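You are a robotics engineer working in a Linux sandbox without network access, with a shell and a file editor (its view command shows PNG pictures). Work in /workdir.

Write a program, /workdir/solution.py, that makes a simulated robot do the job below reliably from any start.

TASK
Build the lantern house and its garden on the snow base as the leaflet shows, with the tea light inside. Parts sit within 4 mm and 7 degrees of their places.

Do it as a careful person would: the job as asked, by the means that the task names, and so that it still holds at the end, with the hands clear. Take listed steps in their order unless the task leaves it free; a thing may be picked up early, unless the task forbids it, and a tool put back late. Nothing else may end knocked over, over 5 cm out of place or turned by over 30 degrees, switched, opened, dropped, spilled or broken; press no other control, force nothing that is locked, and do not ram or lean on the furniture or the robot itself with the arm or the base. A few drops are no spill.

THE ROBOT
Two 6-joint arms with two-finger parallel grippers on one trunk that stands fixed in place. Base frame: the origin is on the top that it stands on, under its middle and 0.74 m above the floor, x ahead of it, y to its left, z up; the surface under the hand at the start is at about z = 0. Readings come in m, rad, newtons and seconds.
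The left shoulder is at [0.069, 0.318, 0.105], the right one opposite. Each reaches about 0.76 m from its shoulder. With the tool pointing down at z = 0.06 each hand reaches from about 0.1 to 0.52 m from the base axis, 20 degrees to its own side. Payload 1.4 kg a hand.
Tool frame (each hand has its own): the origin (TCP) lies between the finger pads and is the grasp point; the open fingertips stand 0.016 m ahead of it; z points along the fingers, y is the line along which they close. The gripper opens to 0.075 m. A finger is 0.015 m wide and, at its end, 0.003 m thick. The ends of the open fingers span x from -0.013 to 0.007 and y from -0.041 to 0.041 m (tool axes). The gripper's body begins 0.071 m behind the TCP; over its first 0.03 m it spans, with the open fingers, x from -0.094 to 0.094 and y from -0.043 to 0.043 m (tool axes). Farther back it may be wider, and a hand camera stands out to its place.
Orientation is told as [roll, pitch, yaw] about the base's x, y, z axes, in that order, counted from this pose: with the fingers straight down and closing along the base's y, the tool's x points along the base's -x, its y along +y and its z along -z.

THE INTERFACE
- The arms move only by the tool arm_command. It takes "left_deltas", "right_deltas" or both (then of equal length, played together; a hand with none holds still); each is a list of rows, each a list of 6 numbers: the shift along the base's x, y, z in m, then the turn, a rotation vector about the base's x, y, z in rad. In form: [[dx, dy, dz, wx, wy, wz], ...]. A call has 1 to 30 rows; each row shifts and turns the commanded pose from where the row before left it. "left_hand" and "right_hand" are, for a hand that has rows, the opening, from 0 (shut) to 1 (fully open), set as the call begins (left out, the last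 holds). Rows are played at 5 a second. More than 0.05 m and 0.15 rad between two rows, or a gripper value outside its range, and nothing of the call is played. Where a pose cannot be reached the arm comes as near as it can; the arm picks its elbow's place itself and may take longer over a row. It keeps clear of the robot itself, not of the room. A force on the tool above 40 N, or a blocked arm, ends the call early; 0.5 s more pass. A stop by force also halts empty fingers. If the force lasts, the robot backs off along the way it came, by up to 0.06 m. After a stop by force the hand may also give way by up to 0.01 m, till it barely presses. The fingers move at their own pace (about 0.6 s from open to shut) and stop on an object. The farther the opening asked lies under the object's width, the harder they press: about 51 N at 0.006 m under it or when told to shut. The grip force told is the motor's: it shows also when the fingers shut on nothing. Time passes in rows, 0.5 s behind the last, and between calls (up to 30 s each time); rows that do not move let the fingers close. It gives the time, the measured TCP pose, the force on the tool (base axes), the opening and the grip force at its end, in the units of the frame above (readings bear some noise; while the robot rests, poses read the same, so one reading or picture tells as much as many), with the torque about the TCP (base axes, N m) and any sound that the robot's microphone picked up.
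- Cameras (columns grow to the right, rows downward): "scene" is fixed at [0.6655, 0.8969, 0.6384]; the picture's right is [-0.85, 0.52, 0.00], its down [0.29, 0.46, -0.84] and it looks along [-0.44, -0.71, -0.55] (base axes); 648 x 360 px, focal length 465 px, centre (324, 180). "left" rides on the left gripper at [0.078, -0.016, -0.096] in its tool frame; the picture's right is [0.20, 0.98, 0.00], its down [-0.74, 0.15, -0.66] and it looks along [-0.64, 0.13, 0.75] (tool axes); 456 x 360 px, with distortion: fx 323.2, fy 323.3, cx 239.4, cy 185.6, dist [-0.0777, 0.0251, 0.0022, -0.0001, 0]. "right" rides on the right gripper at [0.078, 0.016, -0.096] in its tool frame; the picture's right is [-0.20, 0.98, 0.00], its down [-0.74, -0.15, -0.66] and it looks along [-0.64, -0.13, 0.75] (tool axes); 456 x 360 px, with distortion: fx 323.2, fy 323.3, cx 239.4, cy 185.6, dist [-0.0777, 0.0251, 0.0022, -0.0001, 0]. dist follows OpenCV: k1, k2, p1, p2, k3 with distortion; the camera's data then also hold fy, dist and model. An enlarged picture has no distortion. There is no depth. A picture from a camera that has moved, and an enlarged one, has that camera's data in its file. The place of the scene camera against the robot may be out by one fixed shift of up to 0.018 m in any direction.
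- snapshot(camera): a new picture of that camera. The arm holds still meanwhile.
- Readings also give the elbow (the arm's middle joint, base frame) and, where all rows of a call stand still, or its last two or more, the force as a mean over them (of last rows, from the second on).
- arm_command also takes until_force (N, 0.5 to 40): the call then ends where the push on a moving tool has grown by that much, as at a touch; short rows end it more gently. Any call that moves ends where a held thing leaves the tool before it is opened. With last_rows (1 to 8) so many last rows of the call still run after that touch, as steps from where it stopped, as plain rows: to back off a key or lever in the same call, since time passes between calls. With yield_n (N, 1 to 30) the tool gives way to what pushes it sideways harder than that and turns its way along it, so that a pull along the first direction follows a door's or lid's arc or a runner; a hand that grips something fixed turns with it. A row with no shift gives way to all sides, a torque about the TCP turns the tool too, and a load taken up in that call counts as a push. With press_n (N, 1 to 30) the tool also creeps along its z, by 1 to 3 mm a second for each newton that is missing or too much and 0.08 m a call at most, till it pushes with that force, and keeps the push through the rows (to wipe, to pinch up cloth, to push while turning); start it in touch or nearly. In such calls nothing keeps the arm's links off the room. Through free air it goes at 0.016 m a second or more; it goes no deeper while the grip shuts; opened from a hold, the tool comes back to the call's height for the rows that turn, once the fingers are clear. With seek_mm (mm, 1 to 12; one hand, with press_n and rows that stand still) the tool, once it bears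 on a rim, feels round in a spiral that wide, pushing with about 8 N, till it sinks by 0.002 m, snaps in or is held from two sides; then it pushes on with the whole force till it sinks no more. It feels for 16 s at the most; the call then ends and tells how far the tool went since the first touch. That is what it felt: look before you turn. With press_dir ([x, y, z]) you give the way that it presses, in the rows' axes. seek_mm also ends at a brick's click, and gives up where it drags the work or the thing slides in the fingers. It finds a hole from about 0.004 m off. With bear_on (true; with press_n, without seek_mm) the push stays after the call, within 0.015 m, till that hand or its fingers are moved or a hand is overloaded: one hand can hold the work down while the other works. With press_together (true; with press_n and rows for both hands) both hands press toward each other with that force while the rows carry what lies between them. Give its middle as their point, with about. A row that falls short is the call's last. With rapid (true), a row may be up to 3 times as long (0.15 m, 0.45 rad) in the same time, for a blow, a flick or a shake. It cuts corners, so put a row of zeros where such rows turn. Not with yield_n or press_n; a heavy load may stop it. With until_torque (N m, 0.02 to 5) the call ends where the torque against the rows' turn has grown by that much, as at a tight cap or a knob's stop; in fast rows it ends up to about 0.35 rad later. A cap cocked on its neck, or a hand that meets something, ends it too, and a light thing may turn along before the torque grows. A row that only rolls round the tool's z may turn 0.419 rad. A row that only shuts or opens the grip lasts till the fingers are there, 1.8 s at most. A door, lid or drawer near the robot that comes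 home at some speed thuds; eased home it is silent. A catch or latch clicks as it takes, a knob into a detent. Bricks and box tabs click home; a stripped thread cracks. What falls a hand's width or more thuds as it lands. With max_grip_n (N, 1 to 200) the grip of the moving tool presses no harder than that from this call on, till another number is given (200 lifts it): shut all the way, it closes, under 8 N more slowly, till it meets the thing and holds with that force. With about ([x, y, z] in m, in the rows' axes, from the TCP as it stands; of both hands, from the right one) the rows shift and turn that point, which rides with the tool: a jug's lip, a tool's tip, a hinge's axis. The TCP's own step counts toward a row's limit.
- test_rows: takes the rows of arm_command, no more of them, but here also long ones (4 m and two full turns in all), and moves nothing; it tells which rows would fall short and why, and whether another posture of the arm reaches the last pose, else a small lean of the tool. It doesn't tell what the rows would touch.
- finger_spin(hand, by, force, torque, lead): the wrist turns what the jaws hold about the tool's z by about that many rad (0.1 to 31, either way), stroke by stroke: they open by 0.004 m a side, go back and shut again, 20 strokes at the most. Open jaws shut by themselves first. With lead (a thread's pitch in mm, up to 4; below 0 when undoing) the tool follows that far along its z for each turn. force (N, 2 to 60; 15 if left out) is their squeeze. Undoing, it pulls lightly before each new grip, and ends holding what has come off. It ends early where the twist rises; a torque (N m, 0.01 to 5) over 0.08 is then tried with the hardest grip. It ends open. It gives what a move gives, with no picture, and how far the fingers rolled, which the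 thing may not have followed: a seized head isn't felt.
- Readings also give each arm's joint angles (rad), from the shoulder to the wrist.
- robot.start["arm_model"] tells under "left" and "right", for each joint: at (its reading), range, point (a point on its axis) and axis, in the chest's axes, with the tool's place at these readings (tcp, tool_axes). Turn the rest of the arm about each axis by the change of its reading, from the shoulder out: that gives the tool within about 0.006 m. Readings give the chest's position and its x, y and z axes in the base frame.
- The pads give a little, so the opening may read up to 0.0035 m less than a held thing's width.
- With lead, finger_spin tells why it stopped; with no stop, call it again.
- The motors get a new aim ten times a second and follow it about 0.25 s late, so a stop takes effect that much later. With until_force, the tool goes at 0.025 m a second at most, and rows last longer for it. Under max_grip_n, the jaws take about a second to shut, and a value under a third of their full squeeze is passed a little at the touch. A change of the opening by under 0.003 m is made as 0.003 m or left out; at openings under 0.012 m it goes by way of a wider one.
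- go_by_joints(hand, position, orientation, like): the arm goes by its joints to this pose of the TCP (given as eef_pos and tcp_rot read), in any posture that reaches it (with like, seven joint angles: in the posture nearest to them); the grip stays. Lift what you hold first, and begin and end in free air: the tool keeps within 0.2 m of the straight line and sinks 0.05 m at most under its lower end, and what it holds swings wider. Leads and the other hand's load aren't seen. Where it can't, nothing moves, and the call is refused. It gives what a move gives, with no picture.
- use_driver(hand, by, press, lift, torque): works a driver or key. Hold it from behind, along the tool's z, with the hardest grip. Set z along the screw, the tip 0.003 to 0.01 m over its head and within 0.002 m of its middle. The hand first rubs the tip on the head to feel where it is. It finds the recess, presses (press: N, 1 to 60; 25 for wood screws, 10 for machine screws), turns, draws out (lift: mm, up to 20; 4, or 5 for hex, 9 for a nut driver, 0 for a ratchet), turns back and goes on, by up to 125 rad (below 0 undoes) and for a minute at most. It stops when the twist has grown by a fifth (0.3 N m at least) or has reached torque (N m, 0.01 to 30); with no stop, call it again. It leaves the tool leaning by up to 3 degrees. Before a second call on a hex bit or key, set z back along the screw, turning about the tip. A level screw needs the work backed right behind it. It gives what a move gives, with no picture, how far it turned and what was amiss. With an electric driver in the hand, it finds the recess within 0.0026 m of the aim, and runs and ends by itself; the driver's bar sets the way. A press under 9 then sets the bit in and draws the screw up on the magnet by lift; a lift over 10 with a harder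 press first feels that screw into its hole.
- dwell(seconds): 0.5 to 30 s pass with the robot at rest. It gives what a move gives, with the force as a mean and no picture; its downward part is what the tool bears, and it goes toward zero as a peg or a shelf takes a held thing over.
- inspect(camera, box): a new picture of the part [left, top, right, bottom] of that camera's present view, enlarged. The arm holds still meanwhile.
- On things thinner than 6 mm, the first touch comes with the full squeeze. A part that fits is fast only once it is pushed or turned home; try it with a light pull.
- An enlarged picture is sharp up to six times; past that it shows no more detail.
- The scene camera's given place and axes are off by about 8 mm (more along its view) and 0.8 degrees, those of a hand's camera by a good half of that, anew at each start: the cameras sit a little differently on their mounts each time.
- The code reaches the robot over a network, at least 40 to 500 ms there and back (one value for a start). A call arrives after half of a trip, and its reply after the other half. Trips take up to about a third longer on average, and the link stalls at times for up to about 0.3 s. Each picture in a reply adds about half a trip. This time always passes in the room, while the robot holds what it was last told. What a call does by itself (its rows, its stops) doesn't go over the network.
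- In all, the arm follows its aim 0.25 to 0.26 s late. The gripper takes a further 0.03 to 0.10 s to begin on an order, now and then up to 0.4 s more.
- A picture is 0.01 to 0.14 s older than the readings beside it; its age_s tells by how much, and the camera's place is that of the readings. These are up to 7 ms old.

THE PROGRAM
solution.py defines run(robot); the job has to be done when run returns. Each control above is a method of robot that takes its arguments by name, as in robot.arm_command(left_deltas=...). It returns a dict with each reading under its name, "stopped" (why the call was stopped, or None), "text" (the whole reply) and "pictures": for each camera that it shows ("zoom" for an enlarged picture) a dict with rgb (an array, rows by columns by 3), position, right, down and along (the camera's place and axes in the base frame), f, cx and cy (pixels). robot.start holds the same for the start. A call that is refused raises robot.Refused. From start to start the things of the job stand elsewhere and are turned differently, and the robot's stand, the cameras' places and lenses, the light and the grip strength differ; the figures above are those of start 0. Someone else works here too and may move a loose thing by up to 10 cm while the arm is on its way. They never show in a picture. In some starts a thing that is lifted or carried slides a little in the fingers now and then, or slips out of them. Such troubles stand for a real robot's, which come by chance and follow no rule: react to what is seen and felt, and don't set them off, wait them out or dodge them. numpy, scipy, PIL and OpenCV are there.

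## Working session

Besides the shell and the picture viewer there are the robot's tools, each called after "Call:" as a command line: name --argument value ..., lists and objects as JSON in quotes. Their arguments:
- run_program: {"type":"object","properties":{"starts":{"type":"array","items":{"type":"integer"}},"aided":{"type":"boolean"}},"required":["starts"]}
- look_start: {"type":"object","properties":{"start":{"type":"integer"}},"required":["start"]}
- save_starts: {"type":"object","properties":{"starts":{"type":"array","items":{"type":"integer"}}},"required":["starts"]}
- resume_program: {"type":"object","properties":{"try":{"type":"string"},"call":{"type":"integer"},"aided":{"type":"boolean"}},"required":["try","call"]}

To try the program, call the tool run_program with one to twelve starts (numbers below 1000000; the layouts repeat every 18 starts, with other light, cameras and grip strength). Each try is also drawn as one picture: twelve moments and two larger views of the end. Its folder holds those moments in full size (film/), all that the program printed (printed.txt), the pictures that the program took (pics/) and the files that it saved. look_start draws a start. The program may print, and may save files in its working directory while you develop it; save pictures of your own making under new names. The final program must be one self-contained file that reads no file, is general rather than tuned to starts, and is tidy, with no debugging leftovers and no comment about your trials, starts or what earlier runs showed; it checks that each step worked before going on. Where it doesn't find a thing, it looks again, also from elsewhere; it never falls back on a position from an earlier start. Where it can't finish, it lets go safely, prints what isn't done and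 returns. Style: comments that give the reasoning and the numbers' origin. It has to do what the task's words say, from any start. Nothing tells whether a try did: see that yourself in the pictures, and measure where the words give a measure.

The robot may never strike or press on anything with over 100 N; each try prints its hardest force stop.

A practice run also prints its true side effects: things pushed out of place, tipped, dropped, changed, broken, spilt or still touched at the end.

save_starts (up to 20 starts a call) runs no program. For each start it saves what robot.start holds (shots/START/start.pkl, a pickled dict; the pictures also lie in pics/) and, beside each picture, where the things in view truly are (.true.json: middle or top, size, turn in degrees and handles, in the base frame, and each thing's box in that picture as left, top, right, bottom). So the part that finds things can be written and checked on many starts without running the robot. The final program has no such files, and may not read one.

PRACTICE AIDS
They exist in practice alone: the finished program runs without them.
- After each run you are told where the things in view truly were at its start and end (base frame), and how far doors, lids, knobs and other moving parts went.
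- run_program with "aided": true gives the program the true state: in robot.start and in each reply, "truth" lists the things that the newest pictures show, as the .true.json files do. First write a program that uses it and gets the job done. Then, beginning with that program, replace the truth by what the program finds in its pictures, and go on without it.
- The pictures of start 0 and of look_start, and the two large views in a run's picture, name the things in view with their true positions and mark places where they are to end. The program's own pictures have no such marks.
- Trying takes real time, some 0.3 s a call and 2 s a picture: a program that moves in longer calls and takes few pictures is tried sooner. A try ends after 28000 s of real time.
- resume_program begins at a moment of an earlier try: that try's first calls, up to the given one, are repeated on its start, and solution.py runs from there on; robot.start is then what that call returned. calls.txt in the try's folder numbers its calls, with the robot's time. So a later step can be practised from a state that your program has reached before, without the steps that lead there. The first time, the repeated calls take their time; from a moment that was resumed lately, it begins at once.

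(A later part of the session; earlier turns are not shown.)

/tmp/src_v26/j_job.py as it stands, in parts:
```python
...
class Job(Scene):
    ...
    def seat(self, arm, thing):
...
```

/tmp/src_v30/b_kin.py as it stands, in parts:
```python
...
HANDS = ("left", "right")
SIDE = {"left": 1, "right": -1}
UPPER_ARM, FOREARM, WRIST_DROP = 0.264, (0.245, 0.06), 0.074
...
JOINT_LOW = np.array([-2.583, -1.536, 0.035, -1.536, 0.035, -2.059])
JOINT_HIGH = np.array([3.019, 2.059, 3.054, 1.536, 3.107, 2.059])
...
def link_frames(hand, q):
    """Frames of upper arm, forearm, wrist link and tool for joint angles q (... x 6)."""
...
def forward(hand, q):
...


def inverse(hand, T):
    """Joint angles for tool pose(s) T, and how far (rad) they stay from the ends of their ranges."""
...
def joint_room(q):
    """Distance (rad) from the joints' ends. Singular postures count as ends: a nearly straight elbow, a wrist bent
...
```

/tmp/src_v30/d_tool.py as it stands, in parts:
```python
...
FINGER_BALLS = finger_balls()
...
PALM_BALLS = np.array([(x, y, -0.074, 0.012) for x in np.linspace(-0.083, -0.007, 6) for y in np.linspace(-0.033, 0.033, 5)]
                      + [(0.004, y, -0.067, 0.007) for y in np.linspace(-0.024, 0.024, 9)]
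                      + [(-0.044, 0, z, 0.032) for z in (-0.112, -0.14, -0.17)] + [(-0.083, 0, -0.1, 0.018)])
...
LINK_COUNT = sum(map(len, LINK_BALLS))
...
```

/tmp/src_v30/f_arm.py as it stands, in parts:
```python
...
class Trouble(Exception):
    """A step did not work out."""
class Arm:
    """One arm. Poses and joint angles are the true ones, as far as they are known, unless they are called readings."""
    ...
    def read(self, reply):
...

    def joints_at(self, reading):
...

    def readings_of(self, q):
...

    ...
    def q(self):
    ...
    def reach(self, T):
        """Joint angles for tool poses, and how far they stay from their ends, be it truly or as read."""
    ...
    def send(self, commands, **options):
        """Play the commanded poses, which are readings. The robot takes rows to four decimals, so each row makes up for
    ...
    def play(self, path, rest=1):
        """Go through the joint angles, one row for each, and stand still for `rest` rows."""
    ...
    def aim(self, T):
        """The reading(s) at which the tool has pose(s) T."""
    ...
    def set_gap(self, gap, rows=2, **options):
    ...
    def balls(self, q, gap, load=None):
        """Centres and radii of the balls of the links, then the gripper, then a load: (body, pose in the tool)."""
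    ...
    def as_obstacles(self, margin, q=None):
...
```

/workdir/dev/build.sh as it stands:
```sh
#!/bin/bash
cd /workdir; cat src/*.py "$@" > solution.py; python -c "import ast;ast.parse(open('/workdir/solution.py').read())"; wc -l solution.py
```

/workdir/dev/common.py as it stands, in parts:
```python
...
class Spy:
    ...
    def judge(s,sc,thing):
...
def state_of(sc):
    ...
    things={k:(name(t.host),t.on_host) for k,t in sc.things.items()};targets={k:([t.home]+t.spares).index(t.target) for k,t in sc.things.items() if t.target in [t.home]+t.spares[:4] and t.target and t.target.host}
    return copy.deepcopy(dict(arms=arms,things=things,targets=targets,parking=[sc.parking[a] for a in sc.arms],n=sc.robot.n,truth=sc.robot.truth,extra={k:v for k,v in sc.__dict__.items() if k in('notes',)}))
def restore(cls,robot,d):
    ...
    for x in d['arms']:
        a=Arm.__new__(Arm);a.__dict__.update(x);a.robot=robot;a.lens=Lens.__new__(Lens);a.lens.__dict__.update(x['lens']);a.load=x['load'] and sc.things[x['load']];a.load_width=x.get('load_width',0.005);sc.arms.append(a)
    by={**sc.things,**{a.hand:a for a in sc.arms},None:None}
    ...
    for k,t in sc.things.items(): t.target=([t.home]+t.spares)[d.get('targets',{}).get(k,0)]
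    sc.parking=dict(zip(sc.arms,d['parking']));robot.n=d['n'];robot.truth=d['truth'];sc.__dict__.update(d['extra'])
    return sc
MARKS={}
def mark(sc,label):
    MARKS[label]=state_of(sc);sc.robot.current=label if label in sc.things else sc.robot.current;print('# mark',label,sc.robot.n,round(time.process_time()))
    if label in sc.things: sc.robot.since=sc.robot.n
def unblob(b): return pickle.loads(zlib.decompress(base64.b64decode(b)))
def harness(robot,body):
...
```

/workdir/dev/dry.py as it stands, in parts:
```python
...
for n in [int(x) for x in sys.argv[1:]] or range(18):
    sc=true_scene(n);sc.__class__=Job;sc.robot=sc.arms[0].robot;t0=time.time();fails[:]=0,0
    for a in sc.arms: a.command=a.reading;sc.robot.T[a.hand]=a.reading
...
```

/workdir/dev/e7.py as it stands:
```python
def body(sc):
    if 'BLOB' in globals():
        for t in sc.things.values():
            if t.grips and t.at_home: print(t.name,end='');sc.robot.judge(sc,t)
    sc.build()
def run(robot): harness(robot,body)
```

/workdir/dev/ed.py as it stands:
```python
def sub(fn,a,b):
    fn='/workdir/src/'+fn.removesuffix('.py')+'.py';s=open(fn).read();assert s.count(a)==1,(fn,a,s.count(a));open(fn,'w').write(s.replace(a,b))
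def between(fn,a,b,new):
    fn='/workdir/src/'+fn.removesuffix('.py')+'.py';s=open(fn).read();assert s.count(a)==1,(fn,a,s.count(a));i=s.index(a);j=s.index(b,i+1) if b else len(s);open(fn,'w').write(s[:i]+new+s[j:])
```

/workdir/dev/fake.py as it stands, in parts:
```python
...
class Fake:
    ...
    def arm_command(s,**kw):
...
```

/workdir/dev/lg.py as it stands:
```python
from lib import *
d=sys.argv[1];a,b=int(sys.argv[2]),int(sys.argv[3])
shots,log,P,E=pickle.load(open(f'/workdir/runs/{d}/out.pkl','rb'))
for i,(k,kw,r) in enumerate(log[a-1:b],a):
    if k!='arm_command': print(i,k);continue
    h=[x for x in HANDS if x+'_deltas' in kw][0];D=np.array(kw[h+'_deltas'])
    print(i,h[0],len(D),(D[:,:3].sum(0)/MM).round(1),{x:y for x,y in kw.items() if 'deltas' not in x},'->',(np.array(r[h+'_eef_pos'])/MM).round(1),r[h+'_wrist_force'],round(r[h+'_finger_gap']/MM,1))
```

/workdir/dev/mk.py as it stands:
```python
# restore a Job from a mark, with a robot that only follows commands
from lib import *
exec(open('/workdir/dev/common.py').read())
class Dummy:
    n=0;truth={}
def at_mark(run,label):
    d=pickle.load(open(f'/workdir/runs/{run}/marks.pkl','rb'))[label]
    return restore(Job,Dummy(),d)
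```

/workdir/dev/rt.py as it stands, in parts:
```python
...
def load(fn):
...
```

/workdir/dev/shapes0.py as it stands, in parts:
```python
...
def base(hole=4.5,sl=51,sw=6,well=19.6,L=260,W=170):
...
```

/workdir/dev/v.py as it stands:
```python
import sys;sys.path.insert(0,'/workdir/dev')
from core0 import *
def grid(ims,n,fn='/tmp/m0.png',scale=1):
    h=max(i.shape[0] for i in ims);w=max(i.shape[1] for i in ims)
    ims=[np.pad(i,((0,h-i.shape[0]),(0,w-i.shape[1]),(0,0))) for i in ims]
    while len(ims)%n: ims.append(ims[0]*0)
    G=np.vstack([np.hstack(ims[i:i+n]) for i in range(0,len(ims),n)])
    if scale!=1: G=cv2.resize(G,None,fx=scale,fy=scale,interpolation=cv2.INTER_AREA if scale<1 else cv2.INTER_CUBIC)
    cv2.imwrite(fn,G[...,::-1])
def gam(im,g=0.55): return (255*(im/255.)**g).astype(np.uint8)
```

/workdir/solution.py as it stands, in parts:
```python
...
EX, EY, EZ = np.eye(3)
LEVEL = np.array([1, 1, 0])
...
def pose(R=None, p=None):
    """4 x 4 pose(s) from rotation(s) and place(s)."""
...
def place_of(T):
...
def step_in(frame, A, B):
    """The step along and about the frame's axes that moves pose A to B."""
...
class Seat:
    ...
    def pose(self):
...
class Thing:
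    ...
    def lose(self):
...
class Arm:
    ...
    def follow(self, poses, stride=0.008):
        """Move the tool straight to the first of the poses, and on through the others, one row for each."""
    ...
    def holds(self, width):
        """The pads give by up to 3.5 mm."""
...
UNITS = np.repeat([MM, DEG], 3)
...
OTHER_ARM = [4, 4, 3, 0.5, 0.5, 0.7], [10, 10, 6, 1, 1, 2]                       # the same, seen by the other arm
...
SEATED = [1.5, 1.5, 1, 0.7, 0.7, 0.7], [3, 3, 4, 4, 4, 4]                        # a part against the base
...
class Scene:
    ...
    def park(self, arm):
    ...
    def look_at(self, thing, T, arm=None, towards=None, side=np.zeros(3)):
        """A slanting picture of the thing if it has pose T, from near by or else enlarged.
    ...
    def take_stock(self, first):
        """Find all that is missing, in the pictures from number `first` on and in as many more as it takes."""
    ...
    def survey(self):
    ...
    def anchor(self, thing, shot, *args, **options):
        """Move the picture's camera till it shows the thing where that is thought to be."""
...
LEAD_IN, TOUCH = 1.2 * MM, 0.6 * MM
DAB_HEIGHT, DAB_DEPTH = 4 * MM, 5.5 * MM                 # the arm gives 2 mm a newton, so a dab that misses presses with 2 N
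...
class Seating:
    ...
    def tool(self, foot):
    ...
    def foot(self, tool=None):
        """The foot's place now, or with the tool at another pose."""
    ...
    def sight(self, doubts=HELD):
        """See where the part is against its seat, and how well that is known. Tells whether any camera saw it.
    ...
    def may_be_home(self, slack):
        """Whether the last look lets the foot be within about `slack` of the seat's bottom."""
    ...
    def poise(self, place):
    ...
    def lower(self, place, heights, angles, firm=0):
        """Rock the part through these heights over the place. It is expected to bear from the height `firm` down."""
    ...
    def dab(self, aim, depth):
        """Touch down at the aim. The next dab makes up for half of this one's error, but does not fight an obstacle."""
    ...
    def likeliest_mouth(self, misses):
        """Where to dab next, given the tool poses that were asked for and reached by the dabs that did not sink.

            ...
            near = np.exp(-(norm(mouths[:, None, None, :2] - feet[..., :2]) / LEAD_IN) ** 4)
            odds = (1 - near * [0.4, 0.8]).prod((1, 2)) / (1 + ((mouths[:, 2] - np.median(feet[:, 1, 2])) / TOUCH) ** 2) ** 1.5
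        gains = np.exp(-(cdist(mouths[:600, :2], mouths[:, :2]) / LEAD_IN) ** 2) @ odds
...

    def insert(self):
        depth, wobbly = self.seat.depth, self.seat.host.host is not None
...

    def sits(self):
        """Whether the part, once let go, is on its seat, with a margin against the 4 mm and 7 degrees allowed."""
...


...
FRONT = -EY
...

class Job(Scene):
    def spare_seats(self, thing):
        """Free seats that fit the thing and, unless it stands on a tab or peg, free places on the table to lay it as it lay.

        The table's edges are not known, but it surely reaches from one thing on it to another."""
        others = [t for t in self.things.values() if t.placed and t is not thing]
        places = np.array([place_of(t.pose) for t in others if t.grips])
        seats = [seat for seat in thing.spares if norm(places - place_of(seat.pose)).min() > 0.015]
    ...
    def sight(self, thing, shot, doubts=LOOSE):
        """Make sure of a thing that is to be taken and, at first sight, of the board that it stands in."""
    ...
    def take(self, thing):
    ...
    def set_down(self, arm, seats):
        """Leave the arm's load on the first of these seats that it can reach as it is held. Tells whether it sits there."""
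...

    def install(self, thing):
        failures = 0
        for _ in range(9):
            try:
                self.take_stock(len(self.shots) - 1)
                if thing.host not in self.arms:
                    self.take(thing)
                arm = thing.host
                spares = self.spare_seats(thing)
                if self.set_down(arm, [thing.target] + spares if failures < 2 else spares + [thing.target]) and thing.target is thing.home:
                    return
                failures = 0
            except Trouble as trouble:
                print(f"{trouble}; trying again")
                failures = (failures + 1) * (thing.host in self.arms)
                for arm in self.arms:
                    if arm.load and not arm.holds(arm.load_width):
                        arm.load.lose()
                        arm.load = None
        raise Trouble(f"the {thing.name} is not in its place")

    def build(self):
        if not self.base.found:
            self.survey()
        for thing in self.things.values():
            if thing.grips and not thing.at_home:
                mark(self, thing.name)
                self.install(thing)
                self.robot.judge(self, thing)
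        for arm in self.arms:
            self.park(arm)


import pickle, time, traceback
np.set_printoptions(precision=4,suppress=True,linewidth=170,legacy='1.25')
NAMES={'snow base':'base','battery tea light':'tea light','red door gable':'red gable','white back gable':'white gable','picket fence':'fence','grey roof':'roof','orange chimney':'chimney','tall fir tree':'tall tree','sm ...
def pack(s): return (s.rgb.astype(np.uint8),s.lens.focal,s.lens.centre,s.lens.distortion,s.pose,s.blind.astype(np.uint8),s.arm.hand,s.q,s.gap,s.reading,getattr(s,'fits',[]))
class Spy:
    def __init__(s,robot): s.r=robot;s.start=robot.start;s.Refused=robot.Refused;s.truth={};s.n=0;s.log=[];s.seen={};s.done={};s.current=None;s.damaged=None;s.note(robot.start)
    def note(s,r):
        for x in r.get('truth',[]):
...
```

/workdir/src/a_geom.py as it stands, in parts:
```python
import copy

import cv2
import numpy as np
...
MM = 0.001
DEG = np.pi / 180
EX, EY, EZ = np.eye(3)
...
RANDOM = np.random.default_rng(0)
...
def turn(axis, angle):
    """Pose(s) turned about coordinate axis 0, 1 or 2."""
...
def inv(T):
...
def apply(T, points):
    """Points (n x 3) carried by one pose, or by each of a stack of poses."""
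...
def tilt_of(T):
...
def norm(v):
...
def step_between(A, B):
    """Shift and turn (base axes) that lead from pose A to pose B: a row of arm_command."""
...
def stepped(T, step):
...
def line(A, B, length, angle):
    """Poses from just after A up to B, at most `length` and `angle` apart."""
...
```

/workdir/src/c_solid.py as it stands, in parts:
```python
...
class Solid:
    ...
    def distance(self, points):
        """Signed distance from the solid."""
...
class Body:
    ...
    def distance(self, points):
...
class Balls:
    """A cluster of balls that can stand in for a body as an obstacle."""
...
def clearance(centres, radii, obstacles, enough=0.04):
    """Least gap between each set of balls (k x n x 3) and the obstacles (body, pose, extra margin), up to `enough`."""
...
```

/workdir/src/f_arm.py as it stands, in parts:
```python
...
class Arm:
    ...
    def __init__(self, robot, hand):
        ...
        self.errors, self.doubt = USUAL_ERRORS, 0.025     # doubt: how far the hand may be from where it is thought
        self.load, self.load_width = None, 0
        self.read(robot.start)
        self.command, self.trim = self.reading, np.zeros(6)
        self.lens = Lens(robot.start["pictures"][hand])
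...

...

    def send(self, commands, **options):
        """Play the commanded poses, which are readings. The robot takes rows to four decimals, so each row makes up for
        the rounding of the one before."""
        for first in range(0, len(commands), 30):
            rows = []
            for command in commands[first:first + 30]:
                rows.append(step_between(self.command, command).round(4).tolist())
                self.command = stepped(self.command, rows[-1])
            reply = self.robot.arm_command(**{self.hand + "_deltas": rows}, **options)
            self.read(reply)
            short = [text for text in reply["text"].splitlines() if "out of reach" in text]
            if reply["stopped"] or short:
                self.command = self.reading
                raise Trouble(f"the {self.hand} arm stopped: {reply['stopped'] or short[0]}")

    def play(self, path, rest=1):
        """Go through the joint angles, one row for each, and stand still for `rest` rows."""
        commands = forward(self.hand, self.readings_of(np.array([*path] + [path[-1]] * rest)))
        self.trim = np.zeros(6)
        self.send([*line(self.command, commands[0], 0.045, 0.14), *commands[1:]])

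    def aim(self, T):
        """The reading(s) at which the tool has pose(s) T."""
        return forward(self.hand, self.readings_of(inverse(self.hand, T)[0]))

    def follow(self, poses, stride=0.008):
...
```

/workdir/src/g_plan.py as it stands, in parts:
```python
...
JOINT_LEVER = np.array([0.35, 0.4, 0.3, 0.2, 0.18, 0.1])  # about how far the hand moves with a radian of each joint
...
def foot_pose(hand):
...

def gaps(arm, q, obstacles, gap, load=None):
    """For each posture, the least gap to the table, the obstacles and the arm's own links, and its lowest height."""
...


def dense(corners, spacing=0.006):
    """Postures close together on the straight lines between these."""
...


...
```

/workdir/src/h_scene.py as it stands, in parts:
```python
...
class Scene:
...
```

```bash
cd /workdir; python dev/sum.py 031_start39; cd dev; python lg.py 031_start20 56 66
```

```text
== 031_start39
  survey:  finds 9
 tea light 55 101       right 3.1 0 0 | grips 1 dabs 2 wide 0 | [ 1. -0. -0.] foot 0.013 tilt 0 yaw -130
 left wall 83 110       left 0.8 0 -5 | grips 1 dabs 1 wide 0 | [-0. -0.  0.] foot 0.011 tilt 0 yaw 0
 right wall 111 122     left 1.1 0 -5 | grips 1 dabs 1 wide 0 | [1. 0. 1.] foot 0.011 tilt 0 yaw 0
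 red gable 141 134      left 2.1 1 -5 | grips 1 dabs 2 wide 0 | [-0.  0. -0.] foot 0.011 tilt 0 yaw 0
 white gable 171 149    left 2.9 1 -20 | grips 1 dabs 1 wide 1 | [-0. -0. -0.] foot 0.011 tilt 0 yaw 0
 roof 200 166           left 2.9 0 -30 | grips 1 dabs 1 wide 0 | [0. 1. 0.] foot 0.073 tilt 0 yaw -90
 chimney 229 182        right 1.5 0 -30 | grips 1 dabs 1 wide 0 | [0. 0. 0.] foot 0.141 tilt 0 yaw -35
 tall tree 262 207      left 2.0 0 15 | grips 2 dabs 2 wide 0 | [ 0.  0. -0.] foot 0.01 tilt 0 yaw 148
 small tree 323 237     right 1.2 0 10 | grips 1 dabs 2 wide 0 | [0. 0. 1.] foot 0.01 tilt 0 yaw 122
 star 355 248           right 3.1 0 -25 | grips 1 dabs 1 wide 0 | [-0.  0.  1.] foot 0.01 tilt 0 yaw 0
 snowman 386 266        right 3.9 1 5 | grips 2 dabs 2 wide 1 | [ 0. -0.  0.] foot 0.01 tilt 0 yaw -1
 fence 451 312          left 1.4 0 40 | grips 1 dabs 10 wide 1 | [-0.  1.  0.] foot 0.011 tilt 0 yaw 0
 hat 492 334            right 2.1 0 5 | grips 1 dabs 1 wide 1 | [ 0. -0.  0.] foot 0.076 tilt 2 yaw -9
         cpu 368 calls 523 pics 181
56 r 14 [ 26.  184.4  67. ] {} -> [ 89.5  89.  219.8] [0.0, -0.3, 0.2] 75.0
57 inspect
58 r 24 [ 194.1 -335.1  512.6] {} -> [ 284.6 -244.5  730.2] [-0.3, 0.1, -1.1] 75.0
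59 l 1 [0. 0. 0.] {'left_hand': 0.6666666666666667} -> [300.2 304.1 717.3] [-0.8, 0.2, 0.2] 50.1
60 l 25 [-163.8  -52.6 -638.5] {} -> [137.1 252.1  79.8] [0.0, 0.2, 0.0] 50.1
61 snapshot
62 l 8 [ -3.6  -0.3 -47.3] {} -> [137.4 252.1  58.5] [0.4, -0.2, 1.1] 50.1
63 l 2 [0. 0. 0.] {} -> [136.8 251.8  58.8] [-0.1, 0.3, 0.5] 50.1
64 l 3 [0. 0. 0.] {'left_hand': 0.6666666666666667} -> [136.8 251.8  58.8] [-0.1, 0.1, -0.5] 50.1
```

View /workdir/runs/031_start39/film.png

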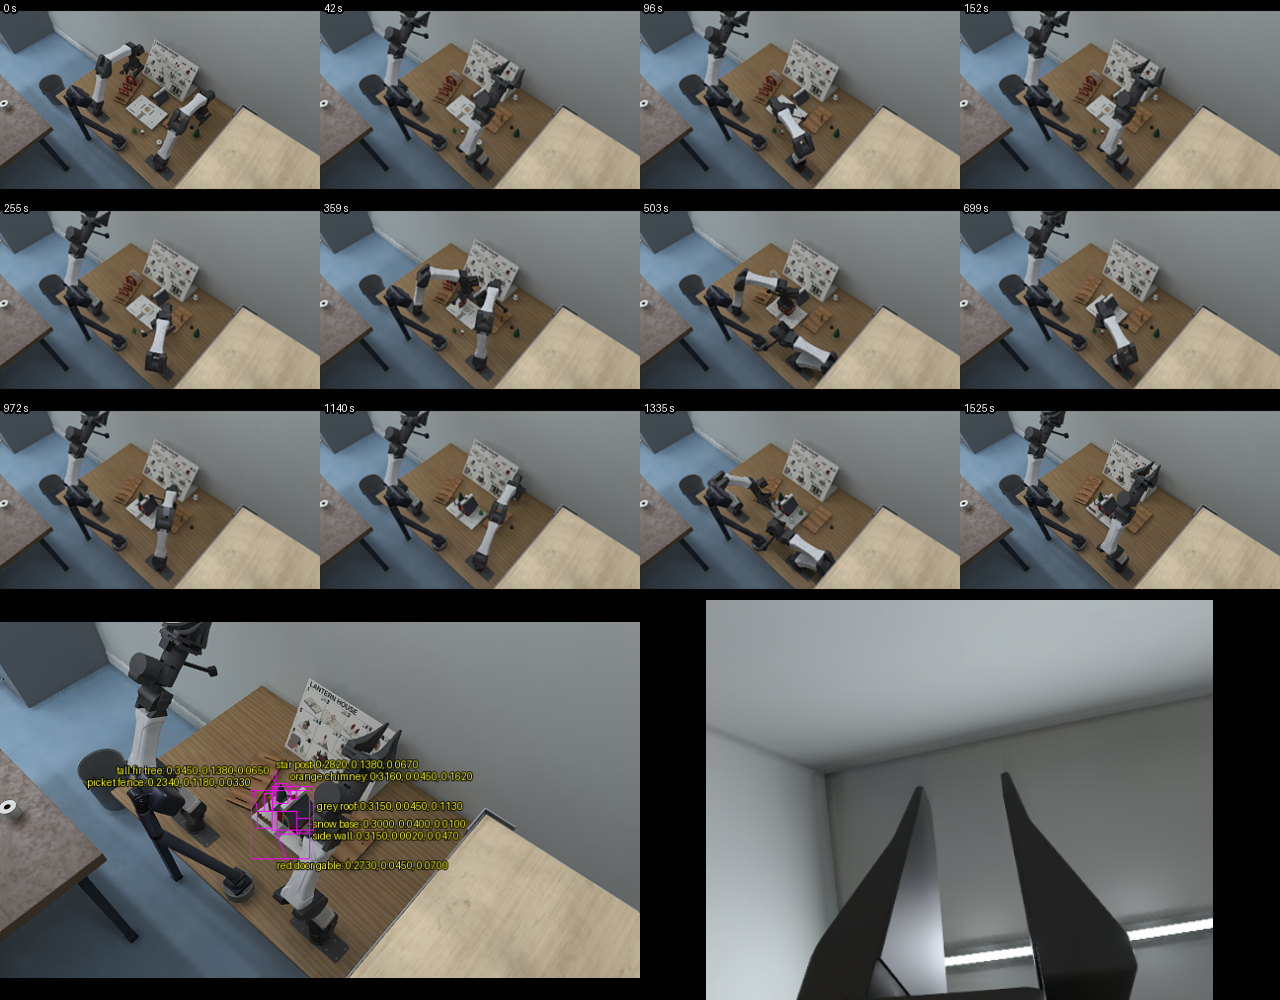

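```bash
cd /workdir/dev; cat > /tmp/q.py <<'E'
import sys;sys.path.insert(0,'/workdir/dev')
from mk import *
sc=at_mark('031_start20','tea light');shots,log,P,E=pickle.load(open('/workdir/runs/031_start20/out.pkl','rb'))
arm=sc.arms[0];print((arm.errors[:6]/DEG).round(1))
for c in (60,62):
    r=log[c-1][2];arm.read(r);q=inverse('left',arm.reading)[0];print(r['left_joint angles'] if 'left_joint angles' in r else list(r),q,arm.q,joint_room(q))
    for name,qq in (('read',q),('true',arm.q)):
        c_,rad=arm.balls(qq,0.05);hand,hr=c_[LINK_COUNT-3:],rad[LINK_COUNT-3:]
        d=FOOT.distance(apply(inv(foot_pose('left')),hand))-hr;k=d.argmin();print(name,'foot',d[k].round(4),k,apply(inv(forward('left',qq)),hand[k][None]),hand[k])
        up=apply(inv(link_frames('left',qq)[0]),hand);up[:,2]-=np.clip(up[:,2],0,UPPER_ARM);d=norm(up)-hr-0.05;k=d.argmin();print('   upper',d[k].round(4),k,apply(inv(forward('left',qq)),hand[k][None]))
print(log[61][2]['text'])
print(arm.pose)
E
python /tmp/q.py; grep -l "test_rows" *.py; grep -h "would meet" ../runs/*/printed.txt | head
```

```text
[ 2.  -0.5 -0.7 -2.4  1.4 -0.7]
[0.257, -0.436, 0.0, 2.379, 1.333, 1.522, 0.431] [ 0.2583 -0.4364  2.3778  1.335   1.5214  0.4322] [ 0.2927 -0.441   2.3722  1.2926  1.5464  0.4205] 0.20103063113966302
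read foot 0.0227 5 [[0.0046 0.0264 0.0145]] [0.1259 0.2771 0.0664]
   upper 0.0009 33 [[-0.0005  0.0315 -0.025 ]]
true foot 0.0304 149 [[ 0.083 -0.017 -0.105]] [0.0767 0.2231 0.1893]
   upper 0.0116 33 [[-0.0005  0.0315 -0.025 ]]
[0.257, -0.424, 0.0, 2.456, 1.241, 1.52, 0.433] [ 0.2562 -0.4247  2.4555  1.2398  1.5208  0.4324] [ 0.2906 -0.4293  2.4497  1.1974  1.5458  0.4208] 0.29621593627936926
read foot 0.0225 149 [[ 0.083 -0.017 -0.105]] [0.0739 0.2223 0.1738]
   upper 0.0021 45 [[-0.0058  0.0368 -0.048 ]]
true foot 0.0203 149 [[ 0.083 -0.017 -0.105]] [0.0767 0.2231 0.1677]
   upper 0.0122 45 [[-0.0058  0.0368 -0.048 ]]
time: 237.8
left_eef_pos: [0.1374, 0.2521, 0.0585]
left_tcp_rot: [0.009, 0.138, 0.18]
left_wrist_force: [0.4, -0.2, 1.1]
left_moment: [-0.02, 0.01, 0.04]
left_finger_gap: 0.0501
left_finger_force: 0.0
left_joint angles: [0.257, -0.424, 0.0, 2.456, 1.241, 1.52, 0.433]
left_elbow: [-0.0259, 0.323, 0.3459]
left hand out of reach, approached as far as the arm can: row 4 (row 4: the arm would meet the robot's body; short by 0.006 m and 0.0 rad)
right_eef_pos: [0.2838, -0.2442, 0.7308]
right_tcp_rot: [3.112, -0.845, -2.848]
right_wrist_force: [-0.7, -0.3, -1.5]
right_moment: [0.03, 0.0, 0.01]
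right_finger_gap: 0.075
right_finger_force: 0.0
right_joint angles: [0.213, -0.246, 0.0, 0.752, 0.34, 1.541, 0.052]
right_elbow: [0.0161, -0.3089, 0.3609]
left joints allow a turn about the tool's z of: [0.349, 0.0]
chest position: [0.0002, -0.0001, 0.1052]
chest axes: [[1.0, 0.0, 0.0], [0.0, 1.0, 0.0], [0.0, 0.0, 1.0]]
[[-0.9882 -0.1304 -0.0801  0.1481]
 [-0.1306  0.9914 -0.0022  0.2506]
 [ 0.0797  0.0083 -0.9968  0.0565]
 [ 0.      0.      0.      1.    ]]
STOP None ["left hand out of reach, approached as far as the arm can: row 15 (row 15: the arm would meet the robot's body; short by 0.003 m and 0.087 rad)"]
STOP None ["left hand out of reach, approached as far as the arm can: row 3 (row 3: the arm would meet the robot's body; short by 0.021 m and 0.105 rad)"]
STOP None ['right hand out of reach, approached as far as the arm can: row 21 (row 21: the arm would meet the other arm; short by 0.003 m and 0.07 rad)']
STOP None ['left hand out of reach, approached as far as the arm can: row 5 (row 5: the arm would meet the other arm; short by 0.003 m and 0.122 rad)']
  ! 62 None ["left hand out of reach, approached as far as the arm can: row 4 (row 4: the arm would meet the robot's body; short by 0.006 m and 0.0 rad)"]
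```

```bash
cd /workdir; cat > dev/x1.py <<'E'
import pickle,re
def run(robot):
    sc=Scene.__new__(Scene);arms=[Arm(robot,h) for h in HANDS];arm,other=arms
    for a in arms:
        a.errors=np.zeros(14);q=a.q
        rise=inverse(a.hand,stepped(a.pose,np.r_[0.03*EZ,turn(2,-SIDE[a.hand]*q[0])[:3,:3]@EY*-0.12]))[0]
        a.play(paced(a.hand,dense([q,rise,[q[0],-0.5,1.6,1.3,*q[4:]],[q[0],*SURVEYING],np.r_[max(q[0],0),PARKED]])))
    arm.play(paced('left',dense([arm.q,[0.2,0.0,1.5,1.2,1.57,0]])));q0=inverse('left',arm.command)[0]
    out=[];obs=[(MAST,np.eye(4),0),*other.as_obstacles(0)]
    for gap in (0.05,0.017):
        arm.set_gap(gap,4);n=0
        while n<230:
            Q=RANDOM.uniform(JOINT_LOW,JOINT_HIGH,(4000,6));Q[:,0]=RANDOM.uniform(-0.8,2.4,4000);T=forward('left',Q)
            k=(joint_room(Q)>0.08)&(T[:,2,3]>0.0)&(T[:,2,3]<0.4)&(tilt_of(T)>1.3);Q=Q[k]
            g=gaps(arm,Q,obs,gap)[0];low=gaps(arm,Q,obs,gap)[1]
            for qb in Q[(g<-0.005)&(g>-0.03)&(low>0.005)]:
                qa=qb+RANDOM.normal(size=(30,6))*0.3;ga=gaps(arm,qa,obs,gap)[0];qa=qa[(ga>0.039)&(joint_room(qa)>0.08)]
                if not len(qa): continue
                qa=qa[norm(qa-qb).argmin()];path=np.vstack([np.linspace(q0,qa,11)[1:],np.linspace(qa,qb,21)[1:]])
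                if gaps(arm,path[:10],obs,gap)[0].min()<0.035 or joint_room(path).min()<0.06: continue
                Ts=np.concatenate([arm.command[None],forward('left',path)])
                try: t=robot.test_rows(left_deltas=step_between(Ts[:-1],Ts[1:]).round(4).tolist())['text']
                except robot.Refused as e: t='REF '+str(e)
                if n<3: print(t[:500])
                out.append((gap,path,t));n+=1
    pickle.dump((out,other.q),open('self.pkl','wb'))
E
dev/build.sh dev/x1.py
```

```text
2126 solution.py
```

Call:
run_program --starts '[0]' --aided true

```text
start 0: the program ran to its end; ended at 64 s after 480 calls; force stops 0; side effects: none; picture: runs/032_start0/film.png
truly, at the start (base frame, m): snow base middle [0.28, 0.32, 0.01], turned 131.0 degrees; battery tea light middle [0.142, 0.146, 0.019], turned 175.0 degrees; red door gable middle [0.491, 0.376, 0.066], turned -129.0 degrees; white back gable middle [0.533, 0.341, 0.066], turned -129.0 degrees; side wall middle [0.406, 0.445, 0.043], turned -129.0 degrees; side wall middle [0.448, 0.411, 0.043], turned -129.0 degrees; picket fence middle [0.363, 0.48, 0.029], turned -129.0 degrees; grey roof middle [0.467, 0.18, 0.04], turned -132.0 degrees; orange chimney middle [0.033, 0.16, 0.021], turned -120.0 degrees; tall fir tree middle [0.245, -0.149, 0.055], turned 54.0 degrees; small fir tree middle [0.059, 0.104, 0.038], turned 54.0 degrees; wooden snowman middle [0.299, 0.042, 0.038], turned 123.0 degrees; star post middle [0.196, -0.056, 0.063], turned -133.0 degrees; black top hat middle [0.259, 0.14, 0.009], turned -68.0 degrees; garden block middle [0.22, -0.03, 0.008], turned -133.0 degrees; lantern house leaflet middle [0.556, -0.004, 0.133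], turned -135.0 degrees
truly, at the end (base frame, m): snow base middle [0.28, 0.32, 0.01], turned 131.0 degrees; battery tea light middle [0.142, 0.146, 0.019], turned 175.0 degrees; red door gable middle [0.491, 0.376, 0.066], turned -129.0 degrees; white back gable middle [0.533, 0.341, 0.066], turned -129.0 degrees; side wall middle [0.406, 0.445, 0.043], turned -129.0 degrees; side wall middle [0.448, 0.411, 0.043], turned -129.0 degrees; picket fence middle [0.363, 0.48, 0.029], turned -129.0 degrees; grey roof middle [0.467, 0.18, 0.04], turned -132.0 degrees; orange chimney middle [0.033, 0.16, 0.021], turned -120.0 degrees; tall fir tree middle [0.245, -0.149, 0.055], turned 54.0 degrees; small fir tree middle [0.059, 0.104, 0.038], turned 54.0 degrees; wooden snowman middle [0.299, 0.042, 0.038], turned 123.0 degrees; star post middle [0.196, -0.056, 0.063], turned -133.0 degrees; black top hat middle [0.259, 0.14, 0.009], turned -68.0 degrees; wall block middle [0.452, 0.407, 0.008], turned -129.0 degrees; lantern house leaflet middle [0.556, -0.004, 0.133], turned -135.0 degrees
every row is in reach
left hand would fall short: row 27, 28, 29 (row 27: the arm would meet the robot's body; short by 0.003 m and 0.017 rad; no clear posture reaches the last pose from here; it does with the tool turned by [0.175, 0.175, -0.052] rad about the base axes)
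left hand would fall short: row 23, 24, 25, 26, 27, 28, 29, 30 (row 23: the arm would meet the robot's body; short by 0.008 m and 0.035 rad; another posture of the arm reaches the last pose)
left hand would fall short: row 30 (row 30: the arm would meet the robot's body; short by 0.015 m and 0.052 rad; no clear posture reaches the last pose from here; it does with the tool turned by [0.017, 0.262, 0.0] rad about the base axes)
left hand would fall short: row 26, 27, 28, 29, 30 (row 26: the arm would meet the robot's body; short by 0.004 m and 0.017 rad; no clear posture reaches the last pose from here)
left hand would fall short: row 30 (row 30: the arm would meet the robot's body; short by 0.006 m and 0.035 rad; no clear posture reaches the last pose from here)
```

```bash
cd /workdir/dev; cat > x2.py <<'E'
from lib import *
import re
out,oq=pickle.load(open('/workdir/runs/032_start0/self.pkl','rb'))
arm=Arm.__new__(Arm);arm.hand='left';oth=Arm.__new__(Arm);oth.hand='right';oth.gap=0.075
oc,orad=oth.balls(oq,0.075)
def parts(q,gap):
    c,r=arm.balls(q,gap);hand,hr=c[:,LINK_COUNT-3:],r[LINK_COUNT-3:]
    up=apply(inv(link_frames('left',q)[0]),hand);up[...,2]-=np.clip(up[...,2],0,UPPER_ARM)
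    D={'foot':FOOT.distance(apply(inv(foot_pose('left')),hand))-hr,'upper':norm(up)-hr-0.05,'mast':MAST.distance(c)-r,'other':Balls(oc,orad).distance(c)-r}
    return {k:(v.min(1),v.argmin(1)) for k,v in D.items()}
res={}
for gap,path,t in out:
    m=re.search(r'\(row (\d+): ([^;]*);',t)
    if t.startswith('REF'): continue
    k=int(m[1])-1 if m else 29;P=parts(path[[k-1,k]],gap);w=min(P,key=lambda n:P[n][0][1])
    res.setdefault((w,m[2] if m else 'free'),[]).append((P[w][0].mean()*1000,P[w][1][1],gap,path[k]))
if __name__=='__main__':
  for k,v in sorted(res.items()):
    a=np.array([x[0] for x in v]);print(k,len(v),np.percentile(a,[0,10,50,75,90,100]).round())
    if k[1]!='free': print('     top',[(round(x[0]),int(x[1]),x[2]) for x in sorted(v,key=lambda x:-x[0])[:8]])
  print(LINK_COUNT,len(FINGER_BALLS),len(PALM_BALLS))
E
python x2.py
```

```text
('foot', "the arm would meet the robot's body") 8 [-9. -7. -2.  5. 15. 23.]
     top [(23, 3, 0.017), (11, 53, 0.017), (3, 4, 0.017), (-2, 149, 0.017), (-2, 53, 0.017), (-3, 140, 0.017), (-6, 149, 0.017), (-9, 139, 0.05)]
('mast', 'free') 124 [-28. -19. -10.  -6.  -4.  -2.]
('mast', 'the arm would meet the other arm') 3 [-9. -9. -6. -4. -3. -3.]
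     top [(-3, 8, 0.05), (-6, 10, 0.017), (-9, 9, 0.05)]
('mast', "the arm would meet the robot's body") 92 [-31. -25. -18. -13.  -6.  51.]
     top [(51, 10, 0.017), (39, 160, 0.017), (-2, 65, 0.05), (-2, 15, 0.017), (-3, 160, 0.017), (-3, 16, 0.05), (-5, 14, 0.05), (-5, 160, 0.05)]
('other', 'free') 1 [-9. -9. -9. -9. -9. -9.]
('other', 'the arm would meet the other arm') 91 [-17. -11.  -3.   3.  18.  37.]
     top [(37, 135, 0.05), (31, 160, 0.05), (31, 64, 0.017), (30, 64, 0.05), (25, 80, 0.05), (24, 14, 0.017), (23, 102, 0.017), (21, 14, 0.05)]
('other', "the arm would meet the robot's body") 1 [16. 16. 16. 16. 16. 16.]
     top [(16, 12, 0.017)]
('upper', 'free') 16 [-23. -14.  -6.  -5.  -4.  -4.]
('upper', "the arm would meet the robot's body") 137 [-17. -10.  -5.  -1.   3.  32.]
     top [(32, 49, 0.05), (22, 149, 0.05), (19, 49, 0.017), (14, 139, 0.017), (14, 149, 0.017), (13, 46, 0.05), (10, 149, 0.017), (6, 139, 0.05)]
14 48 43
```

```bash
cd /workdir; cat > /tmp/e.py <<'E'
import sys;sys.path.insert(0,'/workdir/dev')
from ed import *
between('f_arm','    def send(self, commands','    def aim(self, T)','''    def send(self, commands, **options):
        """Play the commanded poses, which are readings. The robot takes rows to four decimals, so each row makes up for
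        the rounding of the one before."""
        rows, passed = [], []
        for goal in commands:
            for command in line(self.command, goal, 0.045, 0.14):
                rows.append(step_between(self.command, command).round(4).tolist())
                self.command = stepped(self.command, rows[-1])
                passed.append(command)
        for first in range(0, len(rows), 30):
            reply = self.robot.arm_command(**{self.hand + "_deltas": rows[first:first + 30]}, **options)
            self.read(reply)
            short = re.search(r"out of reach.*\\(row (\\d+): ([^;)]*)", reply["text"])
            if short and "body" in short[2]:
                self.refused.append(self.joints_at(passed[first + int(short[1]) - 1]))
            if reply["stopped"] or "out of reach" in reply["text"]:
                self.command = self.reading
                raise Trouble(f"the {self.hand} arm stopped: {reply['stopped'] or 'a pose was out of reach'}")

    def play(self, path, rest=1):
        """Go through the joint angles, one row for each, and stand still for `rest` rows."""
        self.trim = np.zeros(6)
        self.send(forward(self.hand, self.readings_of(np.array([*path] + [path[-1]] * rest))))

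''')
sub('f_arm','''        self.load, self.load_width = None, 0
''','''        self.load, self.load_width = None, 0
        self.refused = []                                 # postures that the robot found too near its own body
''')
sub('a_geom','import copy\n','import copy\nimport re\n')
between('g_plan','def gaps(arm','def dense(','''def own_gaps(arm, q, centres, radii):
    """The least gap between the hand's balls and the arm's own foot and upper arm."""
    hand, radii = centres[:, LINK_COUNT - 3:], radii[LINK_COUNT - 3:]
    upper = apply(inv(link_frames(arm.hand, q)[0]), hand)
    upper[..., 2] -= np.clip(upper[..., 2], 0, UPPER_ARM)
    return np.minimum(clearance(hand, radii, [(FOOT, foot_pose(arm.hand), 0)]), (norm(upper) - radii).min(1) - 0.05)


def gaps(arm, q, obstacles, gap, load=None):
    """For each posture, the least gap to the table, the obstacles and the arm itself, and its lowest height.

    The robot keeps clear of itself by its readings, so the gap has to be there both truly and as read."""
    centres, radii = arm.balls(q, gap, load)
    low = (centres[..., 2] - radii)[:, 2:].min(1)         # the first two balls belong to the shoulder
    own = own_gaps(arm, q, centres, radii)
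    near = own < 0.035
    if near.any():
        readings = arm.readings_of(q[near])
        own[near] = np.minimum(own[near], own_gaps(arm, readings, *arm.balls(readings, gap)) - 2 * MM)
    refused = [norm((q - each) * JOINT_LEVER) - 0.02 for each in arm.refused]
    return np.min([clearance(centres, radii, obstacles), own, low + 5 * MM, *refused], 0), low


''')
E
python /tmp/e.py; sed -i "s/a.load_width=x.get('load_width',0.005)/a.load_width=x.get('load_width',0.005);a.refused=x.get('refused',[])/" dev/common.py; sed -n '/mark fence/,/mark hat/p' runs/031_start39/printed.txt | cut -c1-120; cd dev;  cat > /tmp/q.py <<'E'
import sys;sys.path.insert(0,'/workdir/dev')
from mk import *
sc=at_mark('031_start20','tea light')
for n in ('tea light',):
  for a in sc.arms:
    try: sc.plan(sc.things[n],[a])
    except Trouble as e: print(e)
E
python /tmp/q.py
```

```text
# mark fence 451 312
  plan left 1.4 0 45 
   track l rack  0.89 433 [ 0.8 -3.3  0.8] [-0.1 -0.1  0. ]
   track l fence  0.82 165 [ 0.2 -0.  -0.3] [-0.1  0.   0. ]
  plan left 1.4 0 40 
   track l fence  0.8 143 [-1.3 -2.6  0.4] [ 0.1  0.  -0. ]
  grip [-0.3  0.   0.1  0.1  0.1  0. ] gap 4.6 5.0
  watch 200 0.8 0.79 0.39 [0.72 0.69 0.06] 0.33
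   track l base  0.72 110 [-2.9 -1.6  0.4] [-0.1  0.  -0.4]
   track r base  0.86 209 [3.6 3.7 6.1] [ 0.5  0.  -0.3]
   track r fence  0.73 146 [0.8 0.4 0.8] [ 0.4 -0.3  0.2]
   track l fence  0.67 58 [-0.4 -0.1  0.3] [-0.3  0.1 -0.1]
   fused [ 0.3 -0.   1.5  0.2 -0.4  0. ] [ 0.7  0.3 -0.2  0.2 -0.2  0.3] 1.0
   = foot [-1.5  4.7 21.2] true-est [-1. -0.  0.] tilt 3 2.7
# mark over fence 464 319
   track l base  0.91 100 [1.2 0.7 0.3] [-0.1  0.   0.1]
   track r base  0.81 165 [0.6 0.3 0.3] [ 0.1 -0.   0. ]
   track r fence  0.69 135 [ 0.7  0.5 -0. ] [0.3 0.1 0.4]
   track l fence  0.61 52 [-0.5 -0.1  0.3] [-0.1 -0.1 -0.1]
   fused [ 0.1 -0.   0.7  0.1 -0.1  0.1] [ 0.5  0.3 -0.2  0.1 -0.   0.3] 0.6
   = foot [-0.6 -0.4  4.2] true-est [0. 0. 1.] tilt 2 2.6
   dab [-0.  -0.1  0. ] [ 0.2 -1.  -1.8] [-1.3 -0.9 -0.2]
   dab [-0.3  0.6 -1.3] [1.  0.7 0. ] [-0.9 -0.6  2.1]
   dab [-0.9  0.4 -0.7] [ 0.2 -0.8 -1.1] [ 1.6 -0.3 -0.3]
   dab [-0.8  0.7 -0.8] [-0.8  0.3  0.4] [ 0.7 -0.1  3.3]
   dab [-0.3  1.8 -0.4] [-0.8  1.3  0. ] [0.6 0.6 1.7]
   track l base  0.88 108 [-0.9 -0.5  0.1] [-0.1  0.  -0.1]
   track r base  0.74 167 [ 0.5 -0.   0.7] [ 0.  -0.  -0.1]
   track r fence  0.68 138 [ 0.3  0.2 -0.1] [0.1 0.3 0.3]
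   track l fence  0.6 51 [-0.3  0.   0.2] [-0.2  0.  -0. ]
   fused [ 0.1 -0.1  0.4  0.1  0.1  0.1] [ 0.3  0.1 -0.1  0.1  0.1  0.3] 0.4
   = foot [-1.4  4.   4.4] true-est [ 0. -0.  0.] tilt 3 2.5
   dab [ 0.8 -0.6 -0.1] [ 0.3 -0.3 -2.1] [0.2 1.  0.4]
   dab [ 0.7 -1.2 -0.5] [-0.   0.  -2.1] [ 0.3 -0.6 -0.3]
   dab [-0.2 -1.8 -0.8] [ 0.7 -1.9  0.2] [-0.3  0.9  2.4]
   dab [-1.6 -0.8 -0.5] [-1.7 -1.4  0. ] [0.2 0.2 1.6]
   dab [ 1.9 -0.1 -0.1] [ 0.4 -0.2 -3.1] [-0.2 -0.4  0.3]
     on [ 0.4  0.2 -9.2] [-0.5  0.1 -0.2]
     on [ 0.8  0.  -9.2] [0.7 1.2 0.1]
   track l base  0.87 99 [-0.1 -0.3 -0.1] [-0.   0.  -0.1]
   track r base  0.74 130 [ 0.7 -0.6 -0.4] [-0.3 -0.1 -0.2]
   track r fence  0.6 73 [ 1.   0.9 -0.2] [ 0.6 -0.1  0.1]
   track l fence  0.69 45 [-0.3  0.1  0.1] [-0.4 -0.1 -0. ]
   fused [ 0.2 -0.   0.6  0.3 -0.3  0.1] [ 1.1  0.8 -0.6  0.2 -0.1  0.3] 0.7
   = foot [-0.3  0.8 -8.9] true-est [ 0. -0. -0.] tilt 3 3.4
   home True [-0.3  0.8  0.6] [0.7 1.2 0.1]
   track l base WIDE 0.71 257 [1.1 1.4 0.2] [-0.2  1.2  0.2]
   track r base  0.74 261 [ 3.1  1.7 -1.3] [0.5 0.  0.2]
   track r fence  0.85 152 [-0.3  0.7 -0.6] [0.  2.7 0.6]
   track l fence  0.92 172 [-0.6 -0.3 -0.7] [-0.1  1.3  0.1]
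   fused [-0.2  0.3  0.5  0.2  0.7 -0.1] [ 0.5  0.7 -0.4 -0.   0.7  0.6] 1.3
   = foot [ 0.  -0.8 -9.6] true-est [-0.  1.  0.] tilt 0 0.7
   sits True True [ 0.  -0.1 -0.1 -1.8  0.   0. ]
  TRUE [-0.  1.  0.] foot 0.011 tilt 0 yaw 0 base [0.3, 0.04] -90.0
# mark hat 492 334
  plan left 6.0 0 15 
no hold on the tea light
```

```bash
cd /workdir; cat > /tmp/e.py <<'E'
import sys;sys.path.insert(0,'/workdir/dev')
from ed import *
between('j_job','    def insert(self):','    def sits(self):','''    def press_on(self, aim, place):
        """Press deeper at this place for as long as the part gives way. Tells whether it has sunk into something."""
        depth, before = self.seat.depth, aim[2]
        for pressed in np.arange(2 * DAB_DEPTH, depth + DAB_DEPTH + 2 * MM, DAB_DEPTH):
            if self.foot()[2] > before - LEAD_IN:
                break
            before = self.foot()[2]
            heights = -np.minimum(pressed - np.r_[3.6, 1.8, [0] * 6] * MM, depth + 4 * MM)
            self.lower(np.r_[place[:2], aim[2]], heights, [10, 12, 14, 12, 9, 5, 0, 0], -depth)
            print("     on", (self.foot() / MM).round(1), self.arm.force)
        return self.foot()[2] < aim[2] - 0.6 * depth

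    def insert(self):
        """Dab till the part sinks, and see that it has sunk into its seat. A host that stands on the base itself, the roof or
        the snowman, may move with each dab: it is looked at each time, and dragged back."""
        host = self.seat.host
        wobbly, aim, misses = host.host is not None, np.zeros(3), []
        for count in range(20):
            if wobbly or count % 5 == 0:
                self.poise(aim)
            if not count:
                first_place = place_of(host.on_host @ self.seat.on_host)
            aim = self.likeliest_mouth(misses)
            landed = self.dab(aim, DAB_DEPTH)
            misses.append([self.tool(aim), self.arm.pose])
            sunk = self.press_on(aim, aim if wobbly else landed)
            if sunk:
                self.sight()
                sunk = self.may_be_home(3.5 * MM)
                print("   home", sunk, ((self.foot() - self.bottom) / MM).round(1), self.arm.force)
            on_base = host.on_host @ self.seat.on_host
            drift = (place_of(on_base) - first_place) @ on_base[:3, :3] * LEVEL
            if wobbly and norm(drift) > 1.5 * MM:
                print("     back", (drift / MM).round(1))
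                self.lower(self.foot() - drift, np.full(6, -3 * MM), [10, 12, 9, 5, 0, 0])
            if sunk:
                return True
            if self.foot()[2] < aim[2] - 2 * LEAD_IN:
                self.arm.follow([self.tool(np.r_[self.foot()[:2], aim[2] + DAB_HEIGHT])], 0.003)

''')
sub('j_job','np.median(feet[:, 1, 2])','np.percentile(feet[:, 1, 2], 70)')
between('j_job','    def install(self, thing):',None,'''    def install(self, thing):
        """Bring the thing home, whatever befalls it on the way. If it will not go in as it is held, it is set down elsewhere."""
        failures = 0
        for _ in range(10):
            try:
                self.take_stock(len(self.shots) - 1)
                if thing.host not in self.arms:
                    self.take(thing)
                spares = self.spare_seats(thing)
                sits = self.set_down(thing.host, [thing.target] + spares if failures < 2 else spares + [thing.target])
                if sits and thing.target is thing.home:
                    return
                failures = 0
            except Trouble as trouble:
                print(f"{trouble}; trying again")
                failures = (failures + 1) * (thing.host in self.arms)
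                self.check_loads()
        raise Trouble(f"the {thing.name} does not get into its place")

    def check_loads(self):
        for arm in self.arms:
            if arm.load and not arm.holds(arm.load_width):
                arm.load.lose()
                arm.load = None

    def seems_placed(self, thing, shot):
        """Whether a picture, anchored on the base, shows the part within its tolerance; None if it shows too little."""
        fit = self.fit(thing, shot, SEATED)
        if not fit:
            return fit
        miss = step_in(thing.pose @ pose(p=thing.body.middle), thing.pose, fit.pose)
        print("   check", thing.name, (miss / UNITS).round(1))
        return bool(norm(miss[:3]) < 3.5 * MM and norm(miss[3:5]) < 6 * DEG)

    def strays(self):
        """The parts that later steps have put out of place. All are seen from two sides, and doubtful ones twice from near by."""
        def anchored_look(thing, side):
            shot = self.look_at(thing, thing.pose, side=side)
            return shot and self.anchor(self.base, shot, OTHER_ARM, pose(p=place_of(thing.pose))) and shot

        overviews = [anchored_look(self.base, side) for side in (FRONT + EX, FRONT - EX)]
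        strays = []
        for thing in self.parts[1:]:                         # the tea light is shut in
            if False in [self.seems_placed(thing, shot) for shot in overviews if shot]:
                shots = [anchored_look(thing, side) for side in (EX, -EX)]
                verdicts = [self.seems_placed(thing, shot) for shot in shots if shot]
                strays += [thing] * (False in verdicts and True not in verdicts)
        return strays

    def build(self):
        if not self.base.found:
            self.survey()
        for _ in range(3):
            while self.undone:
                mark(self, self.undone[0].name)
                self.install(self.undone[0])
                self.robot.judge(self, self.undone[0])
                self.undone.pop(0)
            mark(self, "end")
            strays = self.strays()
            self.undone = [thing for thing in self.parts if thing in strays or thing.host in strays]
            if not self.undone:
                return
        raise Trouble("parts keep coming out of place")

    def retire(self):
        """Set down what a hand still holds, and draw both arms back."""
        self.check_loads()
        for arm in self.arms:
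            for step in (lambda: arm.load and self.set_down(arm, self.spare_seats(arm.load)), lambda: self.park(arm)):
                try:
                    step()
                except Trouble as trouble:
                    print(trouble)


def run(robot):
    job = Job(robot)
    try:
        job.build()
        print("The lantern house and its garden are built.")
    except (Trouble, robot.Refused) as trouble:
        print(f"Stopped, as {trouble}. Not done: {', '.join(thing.name for thing in job.undone)}.")
    job.retire()
''')
sub('j_job','''class Job(Scene):
''','''class Job(Scene):
    def __init__(self, robot):
        super().__init__(robot)
        self.parts = [thing for thing in self.things.values() if thing.grips]
        self.undone = list(self.parts)

''')
s=open('/workdir/dev/common.py').read()
s=s.replace("sc.__dict__.update(d['extra'])\n","sc.__dict__.update(d['extra'])\n    sc.parts=[t for t in sc.things.values() if t.grips];sc.undone=[sc.things[k] for k in d['undone']] if 'undone' in d else [t for t in sc.parts if not t.at_home]\n")
s=s.replace("dict(arms=arms,things=things,","dict(undone=[t.name for t in sc.undone],arms=arms,things=things,")
s=s.replace("    MARKS[label]=state_of(sc);","    key=label\n    while key in MARKS: key+='+'\n    MARKS[key]=state_of(sc);")
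s=s.replace("if label in sc.things: sc.robot.since","if label in sc.things or label=='end': sc.robot.since")
open('/workdir/dev/common.py','w').write(s)
open('/workdir/dev/e7.py','w').write('''def body(sc):
    if 'BLOB' in globals():
        for t in sc.parts:
            if t not in sc.undone: print(t.name,end='');sc.robot.judge(sc,t)
    sc.build();sc.retire();print('BUILT')
def run(robot): harness(robot,body)
''')
E
python /tmp/e.py; dev/build.sh dev/common.py dev/e7.py; python -m pyflakes solution.py 2>&1 | head
```

```text
2274 solution.py
python3.13: No module named pyflakes
```

```bash
cd /workdir; cat > /tmp/e.py <<'E'
import sys;sys.path.insert(0,'/workdir/dev')
from ed import *
sub('j_job','''            if not self.undone:
                return
''','''            if not self.undone:
                return
            if self.parts.index(self.undone[0]) <= self.parts.index(self.things["roof"]):
                break                                        # these cannot be taken out without pulling the house down
''')
sub('j_job','raise Trouble("parts keep coming out of place")','raise Trouble("parts have come out of place")')
E
python /tmp/e.py; cd dev; sed -i 's/sc.__class__=Job;/sc.__class__=Job;sc.parts=[t for t in sc.things.values() if t.grips];sc.undone=list(sc.parts);Job.strays=lambda s:[];/' dry.py; grep -n "Arm(" t7.py fake.py; timeout 300 python dry.py 5; cd ..; dev/build.sh dev/common.py dev/e7.py
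```

```text
5 rows 1902 [64, 0] 70 white gable: w 0.95 d0.35 cos0.85; tall tree: w 0.85 d0.35 cos0.78; star: w 0.74 d0.39 cos0.74; fence: w 0.84 d0.37 cos0.89;
2276 solution.py
```

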